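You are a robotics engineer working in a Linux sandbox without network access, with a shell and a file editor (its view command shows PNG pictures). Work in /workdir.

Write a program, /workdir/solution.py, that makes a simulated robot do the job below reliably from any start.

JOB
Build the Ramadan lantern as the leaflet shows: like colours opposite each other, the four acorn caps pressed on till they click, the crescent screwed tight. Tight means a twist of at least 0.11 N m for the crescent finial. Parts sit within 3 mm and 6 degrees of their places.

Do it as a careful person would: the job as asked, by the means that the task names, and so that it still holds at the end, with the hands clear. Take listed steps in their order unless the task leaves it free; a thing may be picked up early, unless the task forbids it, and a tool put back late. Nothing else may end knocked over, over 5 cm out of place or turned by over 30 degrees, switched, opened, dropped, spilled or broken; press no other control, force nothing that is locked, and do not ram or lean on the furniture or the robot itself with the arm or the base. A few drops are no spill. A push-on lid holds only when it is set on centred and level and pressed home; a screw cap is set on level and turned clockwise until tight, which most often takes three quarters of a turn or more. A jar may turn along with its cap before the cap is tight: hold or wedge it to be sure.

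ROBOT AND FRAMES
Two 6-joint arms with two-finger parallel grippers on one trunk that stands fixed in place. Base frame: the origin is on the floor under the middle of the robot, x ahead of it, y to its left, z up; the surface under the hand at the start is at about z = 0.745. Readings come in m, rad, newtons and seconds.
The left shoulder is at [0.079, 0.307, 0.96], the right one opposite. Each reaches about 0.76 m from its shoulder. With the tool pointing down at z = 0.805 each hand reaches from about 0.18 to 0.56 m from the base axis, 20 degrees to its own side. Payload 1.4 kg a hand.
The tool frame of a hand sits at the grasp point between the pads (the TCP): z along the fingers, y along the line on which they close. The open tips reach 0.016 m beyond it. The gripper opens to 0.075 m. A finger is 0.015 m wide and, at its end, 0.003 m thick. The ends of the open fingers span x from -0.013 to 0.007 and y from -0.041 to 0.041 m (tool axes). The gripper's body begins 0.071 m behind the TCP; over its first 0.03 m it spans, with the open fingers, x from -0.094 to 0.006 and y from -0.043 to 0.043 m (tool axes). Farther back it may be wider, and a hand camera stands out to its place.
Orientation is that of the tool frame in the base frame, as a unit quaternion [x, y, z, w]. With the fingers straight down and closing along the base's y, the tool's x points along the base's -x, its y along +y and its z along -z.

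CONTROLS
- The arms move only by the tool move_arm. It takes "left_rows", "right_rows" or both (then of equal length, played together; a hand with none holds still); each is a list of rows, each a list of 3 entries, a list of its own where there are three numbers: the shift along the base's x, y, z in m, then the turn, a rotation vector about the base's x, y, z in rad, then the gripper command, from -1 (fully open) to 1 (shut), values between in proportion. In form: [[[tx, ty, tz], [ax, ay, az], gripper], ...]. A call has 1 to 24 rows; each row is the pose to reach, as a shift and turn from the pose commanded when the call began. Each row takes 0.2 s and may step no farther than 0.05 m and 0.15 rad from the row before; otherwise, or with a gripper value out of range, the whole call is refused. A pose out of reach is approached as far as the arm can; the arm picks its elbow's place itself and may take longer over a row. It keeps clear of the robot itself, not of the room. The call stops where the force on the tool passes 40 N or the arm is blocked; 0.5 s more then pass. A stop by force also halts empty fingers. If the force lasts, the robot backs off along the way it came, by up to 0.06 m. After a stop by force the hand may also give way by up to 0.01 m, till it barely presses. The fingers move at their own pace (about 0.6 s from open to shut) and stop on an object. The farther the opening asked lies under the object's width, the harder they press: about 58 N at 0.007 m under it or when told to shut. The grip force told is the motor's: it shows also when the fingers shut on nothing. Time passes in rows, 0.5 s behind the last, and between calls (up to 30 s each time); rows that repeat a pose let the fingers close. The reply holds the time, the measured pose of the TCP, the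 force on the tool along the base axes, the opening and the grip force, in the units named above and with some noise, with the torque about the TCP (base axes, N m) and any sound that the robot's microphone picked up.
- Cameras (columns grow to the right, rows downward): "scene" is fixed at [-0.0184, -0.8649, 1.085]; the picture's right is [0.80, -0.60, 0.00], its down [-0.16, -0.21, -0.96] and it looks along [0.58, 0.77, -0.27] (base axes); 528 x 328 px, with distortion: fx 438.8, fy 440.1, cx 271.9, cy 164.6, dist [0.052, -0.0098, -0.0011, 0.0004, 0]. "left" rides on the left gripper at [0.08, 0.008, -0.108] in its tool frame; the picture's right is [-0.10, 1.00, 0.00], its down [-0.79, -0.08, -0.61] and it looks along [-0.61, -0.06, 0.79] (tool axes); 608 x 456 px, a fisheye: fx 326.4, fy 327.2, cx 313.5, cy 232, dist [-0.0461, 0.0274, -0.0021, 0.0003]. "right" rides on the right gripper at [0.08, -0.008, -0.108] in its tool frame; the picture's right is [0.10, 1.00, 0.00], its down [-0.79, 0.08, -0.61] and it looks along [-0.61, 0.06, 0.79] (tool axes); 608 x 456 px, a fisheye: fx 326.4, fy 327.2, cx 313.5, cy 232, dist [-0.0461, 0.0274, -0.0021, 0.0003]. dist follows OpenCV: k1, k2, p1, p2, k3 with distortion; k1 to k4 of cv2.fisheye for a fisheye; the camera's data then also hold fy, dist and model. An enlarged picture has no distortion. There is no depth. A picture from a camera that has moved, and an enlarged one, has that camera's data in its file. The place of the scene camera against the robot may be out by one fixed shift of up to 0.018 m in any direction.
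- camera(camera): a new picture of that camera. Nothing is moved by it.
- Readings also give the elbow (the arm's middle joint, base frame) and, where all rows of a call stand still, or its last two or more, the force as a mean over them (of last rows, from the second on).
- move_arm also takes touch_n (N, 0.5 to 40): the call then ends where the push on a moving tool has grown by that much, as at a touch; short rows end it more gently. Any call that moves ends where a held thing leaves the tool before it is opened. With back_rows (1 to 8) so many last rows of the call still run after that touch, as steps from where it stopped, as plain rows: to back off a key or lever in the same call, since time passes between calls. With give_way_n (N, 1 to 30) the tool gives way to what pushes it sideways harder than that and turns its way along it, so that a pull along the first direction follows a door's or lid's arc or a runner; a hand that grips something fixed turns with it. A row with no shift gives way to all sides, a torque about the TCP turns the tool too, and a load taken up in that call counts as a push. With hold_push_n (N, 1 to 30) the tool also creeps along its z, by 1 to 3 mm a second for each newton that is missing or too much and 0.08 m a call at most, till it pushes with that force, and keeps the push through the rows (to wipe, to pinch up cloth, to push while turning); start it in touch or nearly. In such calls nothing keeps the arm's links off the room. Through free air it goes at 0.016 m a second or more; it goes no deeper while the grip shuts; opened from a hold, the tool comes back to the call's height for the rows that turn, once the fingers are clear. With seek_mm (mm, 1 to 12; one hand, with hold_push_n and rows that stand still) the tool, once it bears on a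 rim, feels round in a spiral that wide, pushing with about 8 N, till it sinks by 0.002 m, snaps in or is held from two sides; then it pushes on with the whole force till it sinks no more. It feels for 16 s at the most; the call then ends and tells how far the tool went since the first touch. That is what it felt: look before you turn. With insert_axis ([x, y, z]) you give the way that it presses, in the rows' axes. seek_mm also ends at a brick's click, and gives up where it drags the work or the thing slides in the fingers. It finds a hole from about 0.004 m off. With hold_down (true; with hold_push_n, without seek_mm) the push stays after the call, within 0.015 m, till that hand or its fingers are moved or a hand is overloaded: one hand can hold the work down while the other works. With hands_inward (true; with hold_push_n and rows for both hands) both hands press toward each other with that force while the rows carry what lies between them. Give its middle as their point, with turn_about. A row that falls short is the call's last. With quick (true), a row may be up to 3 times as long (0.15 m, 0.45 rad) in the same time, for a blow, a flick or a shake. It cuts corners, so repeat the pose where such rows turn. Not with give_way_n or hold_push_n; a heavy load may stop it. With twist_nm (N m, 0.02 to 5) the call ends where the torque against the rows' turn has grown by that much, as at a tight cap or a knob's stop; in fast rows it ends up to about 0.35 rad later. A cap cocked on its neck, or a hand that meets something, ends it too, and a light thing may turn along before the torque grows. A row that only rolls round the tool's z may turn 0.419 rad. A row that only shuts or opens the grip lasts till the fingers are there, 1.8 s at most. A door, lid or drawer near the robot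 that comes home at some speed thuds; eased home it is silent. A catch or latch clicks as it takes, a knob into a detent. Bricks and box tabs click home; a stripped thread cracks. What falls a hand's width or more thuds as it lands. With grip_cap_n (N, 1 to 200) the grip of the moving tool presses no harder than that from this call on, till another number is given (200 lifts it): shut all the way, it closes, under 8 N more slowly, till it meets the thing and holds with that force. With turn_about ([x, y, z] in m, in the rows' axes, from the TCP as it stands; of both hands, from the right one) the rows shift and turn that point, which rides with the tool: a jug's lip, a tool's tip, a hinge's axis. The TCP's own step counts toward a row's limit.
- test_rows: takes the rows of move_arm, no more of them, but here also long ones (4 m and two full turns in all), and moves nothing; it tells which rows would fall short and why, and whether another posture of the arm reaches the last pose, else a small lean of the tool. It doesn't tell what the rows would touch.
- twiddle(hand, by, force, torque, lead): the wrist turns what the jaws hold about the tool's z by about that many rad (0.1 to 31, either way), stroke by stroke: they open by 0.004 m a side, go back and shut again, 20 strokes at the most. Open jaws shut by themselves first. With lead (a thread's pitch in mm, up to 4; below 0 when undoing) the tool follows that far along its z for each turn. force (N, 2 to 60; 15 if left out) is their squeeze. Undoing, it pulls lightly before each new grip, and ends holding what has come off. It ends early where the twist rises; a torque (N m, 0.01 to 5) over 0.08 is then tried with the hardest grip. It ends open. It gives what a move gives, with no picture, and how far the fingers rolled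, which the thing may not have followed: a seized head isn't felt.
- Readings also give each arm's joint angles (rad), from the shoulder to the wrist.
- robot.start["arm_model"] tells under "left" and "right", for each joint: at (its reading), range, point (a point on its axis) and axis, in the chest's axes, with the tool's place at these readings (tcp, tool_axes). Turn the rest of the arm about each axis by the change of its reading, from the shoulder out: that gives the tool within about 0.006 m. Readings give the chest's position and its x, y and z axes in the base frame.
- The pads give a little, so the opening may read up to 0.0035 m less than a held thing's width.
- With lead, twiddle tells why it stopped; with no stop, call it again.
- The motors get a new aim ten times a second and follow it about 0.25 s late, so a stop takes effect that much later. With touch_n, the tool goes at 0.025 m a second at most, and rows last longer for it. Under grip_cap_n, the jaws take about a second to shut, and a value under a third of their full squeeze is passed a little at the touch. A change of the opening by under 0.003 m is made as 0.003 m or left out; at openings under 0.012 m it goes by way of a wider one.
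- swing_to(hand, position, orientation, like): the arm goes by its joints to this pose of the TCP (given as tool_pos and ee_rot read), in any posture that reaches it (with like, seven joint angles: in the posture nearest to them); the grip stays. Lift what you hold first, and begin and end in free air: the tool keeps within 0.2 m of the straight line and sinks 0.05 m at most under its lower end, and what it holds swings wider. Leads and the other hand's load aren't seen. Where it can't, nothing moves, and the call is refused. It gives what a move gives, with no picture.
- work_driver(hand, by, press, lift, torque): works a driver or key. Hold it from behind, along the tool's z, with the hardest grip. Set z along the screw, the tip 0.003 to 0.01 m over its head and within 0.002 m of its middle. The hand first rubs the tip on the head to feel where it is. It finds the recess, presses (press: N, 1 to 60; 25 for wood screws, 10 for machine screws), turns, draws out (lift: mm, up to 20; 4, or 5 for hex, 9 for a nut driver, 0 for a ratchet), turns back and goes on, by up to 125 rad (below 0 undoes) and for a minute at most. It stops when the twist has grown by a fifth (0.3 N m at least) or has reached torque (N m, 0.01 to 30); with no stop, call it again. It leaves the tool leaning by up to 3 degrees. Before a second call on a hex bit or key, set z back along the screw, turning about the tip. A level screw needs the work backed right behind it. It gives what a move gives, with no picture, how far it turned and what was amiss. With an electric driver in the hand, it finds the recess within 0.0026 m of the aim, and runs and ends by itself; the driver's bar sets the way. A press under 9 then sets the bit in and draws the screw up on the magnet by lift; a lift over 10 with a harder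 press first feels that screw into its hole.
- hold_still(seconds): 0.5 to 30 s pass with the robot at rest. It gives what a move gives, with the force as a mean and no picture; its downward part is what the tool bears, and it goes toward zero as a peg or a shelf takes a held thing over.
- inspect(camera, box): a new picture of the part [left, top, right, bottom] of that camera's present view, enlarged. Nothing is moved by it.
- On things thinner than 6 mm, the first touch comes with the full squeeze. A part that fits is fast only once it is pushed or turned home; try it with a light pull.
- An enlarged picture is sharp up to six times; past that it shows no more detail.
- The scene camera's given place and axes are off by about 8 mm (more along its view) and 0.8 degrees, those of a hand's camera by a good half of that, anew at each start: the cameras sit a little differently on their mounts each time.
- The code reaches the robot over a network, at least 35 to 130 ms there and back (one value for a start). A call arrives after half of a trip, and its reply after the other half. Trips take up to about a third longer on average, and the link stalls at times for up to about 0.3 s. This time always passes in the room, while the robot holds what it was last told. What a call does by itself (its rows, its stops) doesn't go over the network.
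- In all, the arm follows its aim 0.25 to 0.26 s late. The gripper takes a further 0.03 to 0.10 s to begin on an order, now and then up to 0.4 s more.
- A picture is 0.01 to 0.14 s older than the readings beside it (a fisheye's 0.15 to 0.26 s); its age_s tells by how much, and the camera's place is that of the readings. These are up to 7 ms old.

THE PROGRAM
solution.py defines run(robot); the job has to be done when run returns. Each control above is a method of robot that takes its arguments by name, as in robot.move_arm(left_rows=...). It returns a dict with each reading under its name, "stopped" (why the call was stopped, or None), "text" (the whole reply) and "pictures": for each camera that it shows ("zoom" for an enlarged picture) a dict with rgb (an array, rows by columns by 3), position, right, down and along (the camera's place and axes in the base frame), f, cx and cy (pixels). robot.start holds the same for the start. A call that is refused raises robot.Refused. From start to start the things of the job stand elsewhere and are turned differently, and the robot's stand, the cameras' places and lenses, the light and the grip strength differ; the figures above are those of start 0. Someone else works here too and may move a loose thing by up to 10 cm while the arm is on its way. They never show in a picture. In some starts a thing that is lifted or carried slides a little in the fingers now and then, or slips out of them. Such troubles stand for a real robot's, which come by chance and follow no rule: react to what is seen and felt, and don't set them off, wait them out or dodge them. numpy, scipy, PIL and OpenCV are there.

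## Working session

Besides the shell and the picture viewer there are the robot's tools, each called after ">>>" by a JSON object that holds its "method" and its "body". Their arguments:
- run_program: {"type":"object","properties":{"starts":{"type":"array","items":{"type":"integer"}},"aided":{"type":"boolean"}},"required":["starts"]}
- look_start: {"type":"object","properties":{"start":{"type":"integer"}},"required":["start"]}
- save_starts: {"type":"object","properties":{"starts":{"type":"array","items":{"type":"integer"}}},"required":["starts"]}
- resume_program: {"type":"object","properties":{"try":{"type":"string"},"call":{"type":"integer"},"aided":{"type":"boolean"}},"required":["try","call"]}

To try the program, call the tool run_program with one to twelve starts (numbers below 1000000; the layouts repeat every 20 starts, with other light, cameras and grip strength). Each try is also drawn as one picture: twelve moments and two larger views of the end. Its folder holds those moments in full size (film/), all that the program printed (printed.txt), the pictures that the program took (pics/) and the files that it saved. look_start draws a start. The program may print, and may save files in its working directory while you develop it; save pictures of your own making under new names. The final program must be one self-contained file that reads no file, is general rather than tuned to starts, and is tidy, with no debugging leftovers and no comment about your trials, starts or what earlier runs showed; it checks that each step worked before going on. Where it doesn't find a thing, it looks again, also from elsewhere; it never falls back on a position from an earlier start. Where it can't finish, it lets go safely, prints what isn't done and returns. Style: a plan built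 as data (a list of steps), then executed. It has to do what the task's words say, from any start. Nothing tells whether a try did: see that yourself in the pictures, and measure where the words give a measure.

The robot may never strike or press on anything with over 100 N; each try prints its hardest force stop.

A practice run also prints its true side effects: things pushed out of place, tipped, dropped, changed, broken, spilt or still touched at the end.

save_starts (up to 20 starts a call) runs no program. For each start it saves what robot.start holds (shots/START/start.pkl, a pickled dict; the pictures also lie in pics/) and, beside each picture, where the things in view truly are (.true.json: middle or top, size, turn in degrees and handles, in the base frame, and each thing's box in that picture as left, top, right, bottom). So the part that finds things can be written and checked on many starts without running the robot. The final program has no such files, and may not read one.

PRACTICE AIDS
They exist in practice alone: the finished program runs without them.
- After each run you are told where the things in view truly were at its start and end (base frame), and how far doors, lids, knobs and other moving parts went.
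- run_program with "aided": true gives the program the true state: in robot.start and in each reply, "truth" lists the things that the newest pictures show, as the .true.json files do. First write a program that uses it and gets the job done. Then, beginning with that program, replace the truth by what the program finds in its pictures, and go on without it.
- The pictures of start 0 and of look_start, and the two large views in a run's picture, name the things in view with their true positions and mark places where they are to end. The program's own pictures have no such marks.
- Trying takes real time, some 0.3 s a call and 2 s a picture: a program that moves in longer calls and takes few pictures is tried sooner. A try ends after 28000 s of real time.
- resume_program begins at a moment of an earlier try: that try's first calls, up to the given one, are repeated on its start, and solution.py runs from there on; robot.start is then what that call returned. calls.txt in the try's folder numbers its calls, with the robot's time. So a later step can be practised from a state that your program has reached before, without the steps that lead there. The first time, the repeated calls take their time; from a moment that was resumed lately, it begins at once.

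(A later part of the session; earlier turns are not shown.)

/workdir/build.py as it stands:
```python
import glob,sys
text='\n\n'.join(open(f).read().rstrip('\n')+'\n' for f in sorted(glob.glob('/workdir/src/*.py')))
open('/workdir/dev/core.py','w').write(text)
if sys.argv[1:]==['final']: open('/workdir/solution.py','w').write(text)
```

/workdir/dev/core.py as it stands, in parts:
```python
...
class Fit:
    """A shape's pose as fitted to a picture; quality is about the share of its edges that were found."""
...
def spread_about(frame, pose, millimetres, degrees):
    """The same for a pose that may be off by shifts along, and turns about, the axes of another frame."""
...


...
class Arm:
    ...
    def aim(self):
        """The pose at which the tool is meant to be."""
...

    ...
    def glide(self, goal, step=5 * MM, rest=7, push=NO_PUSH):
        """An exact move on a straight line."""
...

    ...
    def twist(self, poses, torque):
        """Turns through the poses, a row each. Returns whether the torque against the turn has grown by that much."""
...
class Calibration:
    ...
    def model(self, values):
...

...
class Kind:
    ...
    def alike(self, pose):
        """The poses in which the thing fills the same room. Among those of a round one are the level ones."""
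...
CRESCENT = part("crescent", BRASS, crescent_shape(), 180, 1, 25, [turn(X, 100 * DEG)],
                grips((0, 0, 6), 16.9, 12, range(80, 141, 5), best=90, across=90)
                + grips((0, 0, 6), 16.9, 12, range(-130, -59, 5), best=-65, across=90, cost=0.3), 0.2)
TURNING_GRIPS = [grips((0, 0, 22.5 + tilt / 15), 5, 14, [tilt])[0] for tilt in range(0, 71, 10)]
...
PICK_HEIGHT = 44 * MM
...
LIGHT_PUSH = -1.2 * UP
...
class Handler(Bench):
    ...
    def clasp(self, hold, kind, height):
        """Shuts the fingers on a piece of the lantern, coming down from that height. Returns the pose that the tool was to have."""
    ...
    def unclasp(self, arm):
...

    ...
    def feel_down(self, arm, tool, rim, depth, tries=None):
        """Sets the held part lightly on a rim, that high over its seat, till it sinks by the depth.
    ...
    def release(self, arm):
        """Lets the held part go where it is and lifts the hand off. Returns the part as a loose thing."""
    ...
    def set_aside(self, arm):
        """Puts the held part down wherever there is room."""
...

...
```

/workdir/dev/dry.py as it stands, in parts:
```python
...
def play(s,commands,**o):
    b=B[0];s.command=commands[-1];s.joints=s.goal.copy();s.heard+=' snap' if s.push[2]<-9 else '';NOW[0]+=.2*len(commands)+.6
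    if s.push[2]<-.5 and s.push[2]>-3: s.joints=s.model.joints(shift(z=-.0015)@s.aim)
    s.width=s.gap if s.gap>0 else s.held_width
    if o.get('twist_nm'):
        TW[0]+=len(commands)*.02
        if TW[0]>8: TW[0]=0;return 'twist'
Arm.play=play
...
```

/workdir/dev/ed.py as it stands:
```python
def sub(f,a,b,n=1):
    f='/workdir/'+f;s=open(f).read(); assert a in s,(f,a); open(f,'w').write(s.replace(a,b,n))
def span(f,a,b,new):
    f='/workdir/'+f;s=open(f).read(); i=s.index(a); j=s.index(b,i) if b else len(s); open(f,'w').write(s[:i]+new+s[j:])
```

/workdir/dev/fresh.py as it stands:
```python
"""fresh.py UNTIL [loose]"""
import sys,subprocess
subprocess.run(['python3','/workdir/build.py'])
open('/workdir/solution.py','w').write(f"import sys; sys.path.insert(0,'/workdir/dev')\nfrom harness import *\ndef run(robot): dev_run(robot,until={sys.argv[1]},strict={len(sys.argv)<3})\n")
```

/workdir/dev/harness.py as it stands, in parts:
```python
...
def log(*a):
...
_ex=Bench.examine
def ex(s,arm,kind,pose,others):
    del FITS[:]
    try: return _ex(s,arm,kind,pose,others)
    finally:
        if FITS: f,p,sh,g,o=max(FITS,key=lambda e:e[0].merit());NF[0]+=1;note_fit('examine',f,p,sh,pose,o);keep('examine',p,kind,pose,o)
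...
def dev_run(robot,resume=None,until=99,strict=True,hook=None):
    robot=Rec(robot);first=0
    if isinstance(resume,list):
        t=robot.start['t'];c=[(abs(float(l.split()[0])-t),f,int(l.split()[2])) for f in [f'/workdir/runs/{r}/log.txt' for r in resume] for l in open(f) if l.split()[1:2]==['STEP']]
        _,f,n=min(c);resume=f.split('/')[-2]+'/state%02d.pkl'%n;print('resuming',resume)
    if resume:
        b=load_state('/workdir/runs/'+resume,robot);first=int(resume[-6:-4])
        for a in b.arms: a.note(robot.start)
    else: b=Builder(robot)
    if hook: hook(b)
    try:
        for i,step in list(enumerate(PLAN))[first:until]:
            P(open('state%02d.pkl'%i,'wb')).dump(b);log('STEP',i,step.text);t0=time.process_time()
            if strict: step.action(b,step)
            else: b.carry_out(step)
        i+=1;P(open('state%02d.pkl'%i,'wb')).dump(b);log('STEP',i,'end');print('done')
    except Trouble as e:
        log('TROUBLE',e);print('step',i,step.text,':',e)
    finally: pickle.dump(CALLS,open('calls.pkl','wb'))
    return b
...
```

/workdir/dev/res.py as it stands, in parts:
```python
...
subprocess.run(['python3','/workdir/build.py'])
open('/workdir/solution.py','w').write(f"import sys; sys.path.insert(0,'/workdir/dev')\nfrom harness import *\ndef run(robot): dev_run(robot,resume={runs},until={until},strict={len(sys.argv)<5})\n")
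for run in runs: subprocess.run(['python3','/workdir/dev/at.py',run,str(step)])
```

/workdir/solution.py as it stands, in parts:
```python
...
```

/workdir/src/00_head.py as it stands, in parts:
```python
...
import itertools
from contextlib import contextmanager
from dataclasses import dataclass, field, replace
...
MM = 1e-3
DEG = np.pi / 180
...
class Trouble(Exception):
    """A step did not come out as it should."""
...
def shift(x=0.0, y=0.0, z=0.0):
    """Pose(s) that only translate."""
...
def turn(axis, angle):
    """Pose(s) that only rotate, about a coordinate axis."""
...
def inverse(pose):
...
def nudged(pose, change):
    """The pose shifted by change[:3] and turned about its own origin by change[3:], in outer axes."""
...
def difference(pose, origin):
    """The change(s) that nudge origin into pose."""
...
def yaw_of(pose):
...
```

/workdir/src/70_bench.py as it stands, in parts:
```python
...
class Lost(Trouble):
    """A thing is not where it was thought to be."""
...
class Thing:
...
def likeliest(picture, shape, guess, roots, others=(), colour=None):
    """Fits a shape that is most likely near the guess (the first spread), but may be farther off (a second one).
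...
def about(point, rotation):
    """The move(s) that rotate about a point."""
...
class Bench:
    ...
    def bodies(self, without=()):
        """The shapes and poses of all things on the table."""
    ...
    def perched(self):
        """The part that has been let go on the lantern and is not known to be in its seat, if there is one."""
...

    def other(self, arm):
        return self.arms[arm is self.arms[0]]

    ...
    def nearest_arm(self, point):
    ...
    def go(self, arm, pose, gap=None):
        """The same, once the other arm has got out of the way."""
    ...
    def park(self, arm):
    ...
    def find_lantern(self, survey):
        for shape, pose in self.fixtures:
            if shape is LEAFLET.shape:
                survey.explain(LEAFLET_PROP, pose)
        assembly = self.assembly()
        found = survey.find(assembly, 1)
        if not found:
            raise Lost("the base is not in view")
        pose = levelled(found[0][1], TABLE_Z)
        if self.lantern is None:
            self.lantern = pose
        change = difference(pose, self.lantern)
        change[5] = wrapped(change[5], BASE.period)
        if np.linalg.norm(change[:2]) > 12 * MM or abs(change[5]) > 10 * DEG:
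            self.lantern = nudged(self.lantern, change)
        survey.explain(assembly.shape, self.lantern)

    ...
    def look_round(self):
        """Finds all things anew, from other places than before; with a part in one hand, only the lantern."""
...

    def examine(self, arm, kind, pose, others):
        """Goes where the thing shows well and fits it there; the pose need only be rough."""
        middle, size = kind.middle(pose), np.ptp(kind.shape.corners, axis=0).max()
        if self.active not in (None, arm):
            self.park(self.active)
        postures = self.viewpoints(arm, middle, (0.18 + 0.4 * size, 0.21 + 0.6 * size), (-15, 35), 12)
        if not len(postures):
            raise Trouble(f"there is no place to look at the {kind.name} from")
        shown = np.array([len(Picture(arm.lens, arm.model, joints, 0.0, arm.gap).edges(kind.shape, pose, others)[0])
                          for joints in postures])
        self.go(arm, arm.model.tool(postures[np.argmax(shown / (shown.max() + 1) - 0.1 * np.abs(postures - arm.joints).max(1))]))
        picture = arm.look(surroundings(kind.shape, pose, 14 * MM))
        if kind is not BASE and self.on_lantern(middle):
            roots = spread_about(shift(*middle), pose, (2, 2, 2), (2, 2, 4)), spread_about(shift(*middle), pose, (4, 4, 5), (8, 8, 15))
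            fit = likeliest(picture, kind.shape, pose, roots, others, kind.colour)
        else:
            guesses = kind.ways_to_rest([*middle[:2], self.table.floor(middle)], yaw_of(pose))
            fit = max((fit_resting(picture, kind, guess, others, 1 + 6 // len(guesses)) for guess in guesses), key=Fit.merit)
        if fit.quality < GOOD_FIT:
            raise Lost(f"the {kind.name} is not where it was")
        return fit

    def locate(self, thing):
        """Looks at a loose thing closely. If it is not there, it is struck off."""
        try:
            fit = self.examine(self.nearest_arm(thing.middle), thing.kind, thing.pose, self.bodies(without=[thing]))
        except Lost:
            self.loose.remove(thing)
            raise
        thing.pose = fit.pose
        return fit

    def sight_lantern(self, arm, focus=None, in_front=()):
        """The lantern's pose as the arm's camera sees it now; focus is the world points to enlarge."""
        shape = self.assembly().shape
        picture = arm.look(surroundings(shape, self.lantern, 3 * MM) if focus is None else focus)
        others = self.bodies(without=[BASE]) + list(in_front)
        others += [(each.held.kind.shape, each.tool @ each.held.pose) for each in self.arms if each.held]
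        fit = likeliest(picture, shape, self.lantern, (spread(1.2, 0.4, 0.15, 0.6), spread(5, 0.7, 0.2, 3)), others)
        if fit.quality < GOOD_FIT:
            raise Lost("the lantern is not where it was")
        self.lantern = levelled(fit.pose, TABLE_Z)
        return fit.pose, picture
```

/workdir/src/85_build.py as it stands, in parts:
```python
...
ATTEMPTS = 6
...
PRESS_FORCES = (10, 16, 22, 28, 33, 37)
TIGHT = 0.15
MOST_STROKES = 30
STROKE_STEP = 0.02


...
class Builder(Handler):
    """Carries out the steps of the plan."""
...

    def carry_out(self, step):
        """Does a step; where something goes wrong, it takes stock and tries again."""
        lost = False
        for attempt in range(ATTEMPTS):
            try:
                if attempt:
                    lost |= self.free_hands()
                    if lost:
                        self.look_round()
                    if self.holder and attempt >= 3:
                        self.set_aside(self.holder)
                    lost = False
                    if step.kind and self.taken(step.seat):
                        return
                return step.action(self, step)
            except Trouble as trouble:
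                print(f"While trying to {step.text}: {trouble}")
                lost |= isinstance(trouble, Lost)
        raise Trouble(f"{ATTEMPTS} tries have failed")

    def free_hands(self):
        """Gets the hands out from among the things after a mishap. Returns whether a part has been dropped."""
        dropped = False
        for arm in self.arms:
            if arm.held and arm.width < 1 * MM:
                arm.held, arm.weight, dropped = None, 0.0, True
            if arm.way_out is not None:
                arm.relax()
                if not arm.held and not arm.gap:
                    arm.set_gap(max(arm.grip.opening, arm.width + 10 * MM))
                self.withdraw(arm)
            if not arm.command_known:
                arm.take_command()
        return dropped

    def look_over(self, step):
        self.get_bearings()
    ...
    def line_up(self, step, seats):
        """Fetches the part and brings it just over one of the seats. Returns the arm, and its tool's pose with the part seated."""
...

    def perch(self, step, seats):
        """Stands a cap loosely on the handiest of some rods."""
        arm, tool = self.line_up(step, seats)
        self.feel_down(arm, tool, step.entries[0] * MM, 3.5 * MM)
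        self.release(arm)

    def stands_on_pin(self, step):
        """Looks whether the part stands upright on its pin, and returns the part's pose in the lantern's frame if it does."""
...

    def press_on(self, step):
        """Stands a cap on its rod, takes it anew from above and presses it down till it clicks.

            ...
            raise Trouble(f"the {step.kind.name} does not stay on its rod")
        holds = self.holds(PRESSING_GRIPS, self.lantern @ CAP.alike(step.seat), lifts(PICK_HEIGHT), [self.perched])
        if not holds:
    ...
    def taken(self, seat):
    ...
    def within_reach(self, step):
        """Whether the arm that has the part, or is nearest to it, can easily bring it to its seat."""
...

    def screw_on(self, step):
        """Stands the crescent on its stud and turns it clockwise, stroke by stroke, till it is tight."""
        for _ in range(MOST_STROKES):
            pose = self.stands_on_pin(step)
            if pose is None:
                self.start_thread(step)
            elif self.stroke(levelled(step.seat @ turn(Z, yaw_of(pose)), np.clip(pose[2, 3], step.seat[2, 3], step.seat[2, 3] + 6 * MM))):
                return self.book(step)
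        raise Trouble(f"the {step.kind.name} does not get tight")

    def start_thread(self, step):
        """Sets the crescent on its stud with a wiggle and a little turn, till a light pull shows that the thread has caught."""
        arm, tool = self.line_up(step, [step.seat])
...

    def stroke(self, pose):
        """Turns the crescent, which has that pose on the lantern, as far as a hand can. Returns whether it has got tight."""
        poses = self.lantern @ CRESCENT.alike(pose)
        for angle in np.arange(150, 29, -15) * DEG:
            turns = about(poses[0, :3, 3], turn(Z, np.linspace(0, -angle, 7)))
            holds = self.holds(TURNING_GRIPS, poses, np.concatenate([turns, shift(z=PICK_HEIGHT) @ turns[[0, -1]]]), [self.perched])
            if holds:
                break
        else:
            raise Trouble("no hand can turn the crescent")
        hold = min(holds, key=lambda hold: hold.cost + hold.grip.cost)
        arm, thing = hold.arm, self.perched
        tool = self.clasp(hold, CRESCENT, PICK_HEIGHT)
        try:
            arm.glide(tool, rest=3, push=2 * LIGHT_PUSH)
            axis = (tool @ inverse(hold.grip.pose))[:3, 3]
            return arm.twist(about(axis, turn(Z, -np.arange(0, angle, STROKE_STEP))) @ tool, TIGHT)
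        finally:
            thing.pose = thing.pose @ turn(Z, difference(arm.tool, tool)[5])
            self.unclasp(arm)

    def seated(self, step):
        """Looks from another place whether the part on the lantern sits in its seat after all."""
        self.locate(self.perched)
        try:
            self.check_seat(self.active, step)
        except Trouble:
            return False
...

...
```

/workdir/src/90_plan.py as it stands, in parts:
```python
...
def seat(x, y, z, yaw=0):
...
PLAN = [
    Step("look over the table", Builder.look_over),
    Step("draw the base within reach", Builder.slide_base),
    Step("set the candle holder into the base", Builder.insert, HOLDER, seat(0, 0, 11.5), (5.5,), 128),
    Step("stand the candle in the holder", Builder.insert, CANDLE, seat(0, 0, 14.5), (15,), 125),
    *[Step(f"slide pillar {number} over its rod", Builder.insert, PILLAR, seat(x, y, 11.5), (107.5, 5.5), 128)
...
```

```bash
cd /workdir; cat > /tmp/e1.py <<'EOF'
from ed import *
B='src/85_build.py'
sub(B,'''TIGHT = 0.15
MOST_STROKES = 30
STROKE_STEP = 0.02
''','''TIGHT = 0.25
PITCH = 0.8 * MM
MOST_STROKES = 40
STROKE_STEP = 0.035
''')
span(B,'    def carry_out','    def free_hands','''    def carry_out(self, step):
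        """Does a step; where something goes wrong, it takes stock and tries again."""
        lost = False
        for attempt in range(ATTEMPTS):
            try:
                if attempt:
                    lost |= self.free_hands()
                    if step.kind and self.taken(step.seat):
                        return
                    if lost and self.lantern is not None:
                        self.look_for(step)
                    lost = False
                    if self.holder and attempt >= 3:
                        self.set_aside(self.holder)
                return step.action(self, step)
            except Trouble as trouble:
                print(f"While trying to {step.text}: {trouble}")
                lost |= isinstance(trouble, Lost)
        raise Trouble(f"{ATTEMPTS} tries have failed")

    def look_for(self, step):
        """Looks round. A part that is nowhere on the table will be looked for at its seat."""
        self.look_round()
        if step.kind and not self.holder and not self.perched:
            if sum(thing.kind is step.kind for thing in self.loose + self.built) < step.kind.count:
                self.loose.append(Thing(step.kind, self.lantern @ step.seat))

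    def stand_back(self):
        """Puts down what the hands still hold, and parks them."""
        self.free_hands()
        if self.holder:
            self.set_aside(self.holder)
        if self.active:
            self.park(self.active)

''')
span(B,'    def perch(','    def stands_on_pin','''    def perch(self, step):
        """Stands a cap loosely on its rod, or on the handiest bare one if the hand that picks it up cannot reach its own."""
        bare = [rod for rod in turn(Z, np.arange(4) * np.pi / 2) @ step.seat if not self.taken(rod)]
        arm, tool = self.line_up(step, [step.seat] if self.perched or self.within_reach(step) else bare)
        self.feel_down(arm, tool, step.entries[0] * MM, 3.5 * MM)
        self.release(arm)

''')
span(B,'    def press_on(','        holds = self.holds(PRESSING','''    def onto_pin(self, step, put_on):
        """Has the part put on till it is seen to stand on its pin, and returns its pose in the lantern's frame."""
        pose = self.stands_on_pin(step)
        for _ in range(2):
            if pose is None:
                put_on(step)
                pose = self.stands_on_pin(step)
        if pose is None:
            raise Trouble(f"the {step.kind.name} does not stay on its pin")
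        return pose

    def press_on(self, step):
        """Stands a cap on its rod, takes it anew from above and presses it down till it clicks."""
        for arm in self.arms:
            arm.heard = ""
        self.onto_pin(step, self.perch)
''')
span(B,'    def screw_on(','    def start_thread','''    def screw_on(self, step):
        """Stands the crescent on its stud and turns it clockwise, stroke by stroke, till a fresh grip finds it tight."""
        pose = self.onto_pin(step, self.start_thread)
        yaw, height = yaw_of(pose), pose[2, 3] - step.seat[2, 3]
        for _ in range(MOST_STROKES):
            turned, stopped = self.stroke(shift(z=np.clip(height, 0, 5 * MM)) @ step.seat @ turn(Z, yaw))
            yaw, height = yaw - turned, height - PITCH * turned / (2 * np.pi)
            if stopped and turned < 12 * DEG and self.seated(replace(step, seat=step.seat @ turn(Z, yaw))):
                return
        raise Trouble(f"the {step.kind.name} does not get tight")

''')
span(B,'    def stroke(','    def seated','''    def stroke(self, pose):
        """Turns the crescent, which has that pose on the lantern, as far as a hand can.

        Returns how far it has gone, and whether the twist has stopped it.
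        """
        poses, thing = self.lantern @ CRESCENT.alike(pose), self.perched
        for angle in np.arange(150, 29, -15) * DEG:
            turns = about(poses[0, :3, 3], turn(Z, np.linspace(0, -angle, 7)))
            holds = self.holds(TURNING_GRIPS, poses, np.concatenate([turns, shift(z=PICK_HEIGHT) @ turns[[0, -1]]]), [thing])
            if holds:
                break
        else:
            raise Trouble("no hand can turn the crescent")
        hold = min(holds, key=lambda hold: hold.cost + hold.grip.cost)
        arm = hold.arm
        tool = self.clasp(hold, CRESCENT, PICK_HEIGHT)
        try:
            arm.glide(tool, rest=3, push=2 * LIGHT_PUSH)
            axis = (tool @ inverse(hold.grip.pose))[:3, 3]
            stopped = arm.twist(about(axis, turn(Z, -np.arange(0, angle, STROKE_STEP))) @ tool, TIGHT)
        finally:
            turned = -difference(arm.tool, tool)[5]
            thing.pose = self.lantern @ pose @ turn(Z, -turned)
            self.unclasp(arm)
        return turned, stopped

''')
H='src/70_bench.py'
sub(H,'''        if np.linalg.norm(change[:2]) > 12 * MM or abs(change[5]) > 10 * DEG:
            self.lantern = nudged(self.lantern, change)
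''','''        if np.linalg.norm(change[:2]) > 12 * MM or abs(change[5]) > 10 * DEG:
            self.shift_lantern(nudged(self.lantern, change))
''')
sub(H,'''    def other(self, arm):''','''    def shift_lantern(self, pose):
        """Notes a new pose of the lantern, which takes along what is perched on it."""
        if self.perched:
            self.perched.pose = pose @ inverse(self.lantern) @ self.perched.pose
        self.lantern = pose

    def other(self, arm):''')
sub(H,'''    def examine(self, arm, kind, pose, others):
        """Goes where the thing shows well and fits it there; the pose need only be rough."""''','''    def examine(self, arm, kind, pose, others, anew=False):
        """Goes where the thing shows well, nearby or (anew) far from here, and fits it there; the pose need only be rough."""''')
sub(H,'''        self.go(arm, arm.model.tool(postures[np.argmax(shown / (shown.max() + 1) - 0.1 * np.abs(postures - arm.joints).max(1))]))
''','''        merits = shown / (shown.max() + 1) + (0.3 if anew else -0.1) * np.abs(postures - arm.joints).max(1)
        self.go(arm, arm.model.tool(postures[merits.argmax()]))
''')
span(H,'    def locate(','    def sight_lantern','''    def locate(self, thing):
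        """Looks at a loose thing closely. If two looks do not find it, it is struck off."""
        for anew in (False, True):
            with suppress(Lost):
                fit = self.examine(self.nearest_arm(thing.middle), thing.kind, thing.pose, self.bodies(without=[thing]), anew)
                thing.pose = fit.pose
                return fit
        self.loose.remove(thing)
        raise Lost(f"the {thing.kind.name} is not where it was")

''')
sub('src/00_head.py','import contextmanager','import contextmanager, suppress')
open('/workdir/src/90_plan.py','a').write('''

def run(robot):
    builder = Builder(robot)
    for number, step in enumerate(PLAN):
        try:
            builder.carry_out(step)
        except Trouble as trouble:
            print(f"Giving up, since {trouble}. Not done:", *[left.text for left in PLAN[number:]], sep="\\n- ")
            break
    else:
        print("The lantern is built.")
    for _ in range(3):
        try:
            return builder.stand_back()
        except Trouble as trouble:
            print(f"While clearing the hands: {trouble}")
''')
D='dev/harness.py'
sub(D,'def ex(s,arm,kind,pose,others):','def ex(s,arm,kind,pose,others,anew=False):')
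sub(D,'_ex(s,arm,kind,pose,others)','_ex(s,arm,kind,pose,others,anew)')
sub(D,"log('STEP',i,'end');print('done')","log('STEP',i,'end');print('done')\n        if i==len(PLAN): b.stand_back()")
sub('dev/dry.py',"TW[0]+=len(commands)*.02\n        if TW[0]>8: TW[0]=0;return 'twist'","TW[0]+=len(commands)*.035\n        if TW[0]>8: s.joints=s.goal=before;return 'twist'")
sub('dev/dry.py',"b=B[0];s.command","before=s.joints;b=B[0];s.command")
EOF
PYTHONPATH=dev python3 /tmp/e1.py; python3 build.py; grep -n "sight_lantern" src/*.py
```

```text
src/70_bench.py:320:    def sight_lantern(self, arm, focus=None, in_front=()):
src/80_hands.py:102:        tool = self.sight_lantern(arm)[0] @ inverse(before) @ hold.tool
src/80_hands.py:152:        lantern, hand = self.sight_lantern(arm)[0], (gripper_shape(arm.width), arm.tool)
src/80_hands.py:164:                seen, picture = self.sight_lantern(watcher, both, [hand])
src/85_build.py:151:            tool = self.sight_lantern(arm)[0] @ seat @ inverse(arm.held.pose)
src/85_build.py:185:            pose = inverse(self.sight_lantern(self.active)[0]) @ fit.pose
src/85_build.py:304:        lantern, picture = self.sight_lantern(arm)
```

```bash
cd /workdir; cat > /tmp/e1.py <<'EOF'
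from ed import *
H='src/70_bench.py'
span(H,'''            roots = spread_about(shift(*middle), pose, (2, 2, 2)''','''        else:
            guesses = kind.ways''','''            roots = spread_about(shift(*middle), pose, (2, 2, 2), (2, 2, 4)), spread_about(shift(*middle), pose, (4, 4, 5), (8, 8, 15))
            guesses = pose @ turn(Z, np.arange(0, anew * kind.period + 0.01, 30 * DEG))
            fit = max((likeliest(picture, kind.shape, guess, roots, others, kind.colour) for guess in guesses), key=Fit.merit)
''')
sub('dev/dry.py',"    s.width=s.gap if","    if sys._getframe(4).f_code.co_name=='start_thread' and not s.push[2] and s.aim[2,3]>s.model.tool(before)[2,3]+.003: s.joints=before\n    s.width=s.gap if")
EOF
PYTHONPATH=dev python3 /tmp/e1.py; python3 build.py; export OMP_NUM_THREADS=1 OPENBLAS_NUM_THREADS=1; time python3 dev/dry.py 023_start5 2>&1 | tail -22
```

```text
 > carry tilt -0 head 148 room 0.33
 > on pin [0.1, -0.1, 4.6, -0.1, -0.0, 135.0]
 > clasp acorn cap right tilt 0 head 148 cost 0.70 yaw 135 z 111.5
15 press acorn cap 3 onto its rod 6.7s 744
 > grasp acorn cap right at [ 0.573 -0.455  0.757] tilt -20 head -106 cost 2.57
 > carry tilt 70 head 73 room 0.35
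 > on pin [-0.0, 0.1, 4.5, 0.0, -0.0, 60.0]
 > clasp acorn cap right tilt 0 head 58 cost 0.70 yaw 45 z 111.5
16 press acorn cap 4 onto its rod 2.7s 804
 > grasp dome right at [ 0.523 -0.403  0.787] tilt 30 head -0 cost 0.71
 > carry tilt 30 head 13 room 0.62
17 set the dome into the collar 0.5s 838
 > grasp crescent right at [ 0.395 -0.505  0.756] tilt 35 head 37 cost 0.73
 > carry tilt -65 head -77 room 0.32
 > on pin [0.0, 0.0, 1.7, -0.1, 0.0, 172.0]
 > clasp crescent left tilt 40 head 5 cost 0.73 yaw -8 z 180.6
 > clasp crescent right tilt 30 head 67 cost 0.71 yaw 54 z 180.4
 > clasp crescent left tilt 40 head -22 cost 0.60 yaw -35 z 180.2
 > clasp crescent right tilt 30 head 70 cost 0.63 yaw 57 z 180.0
 > clasp crescent left tilt 30 head -19 cost 0.65 yaw -32 z 179.8
18 screw the crescent onto the dome 1.3s 1053
023_start5 [ 0.355 -0.019] cpu 30 sim 1053 []
real	0m30.620s
user	0m30.388s
sys	0m0.099s
```

```bash
cd /workdir; python3 dev/fresh.py 19 loose; df -h /workdir | tail -1; du -sh runs
```

```text
/dev/vda        252G  4.7G   77G   6% /
3.1G	runs
```

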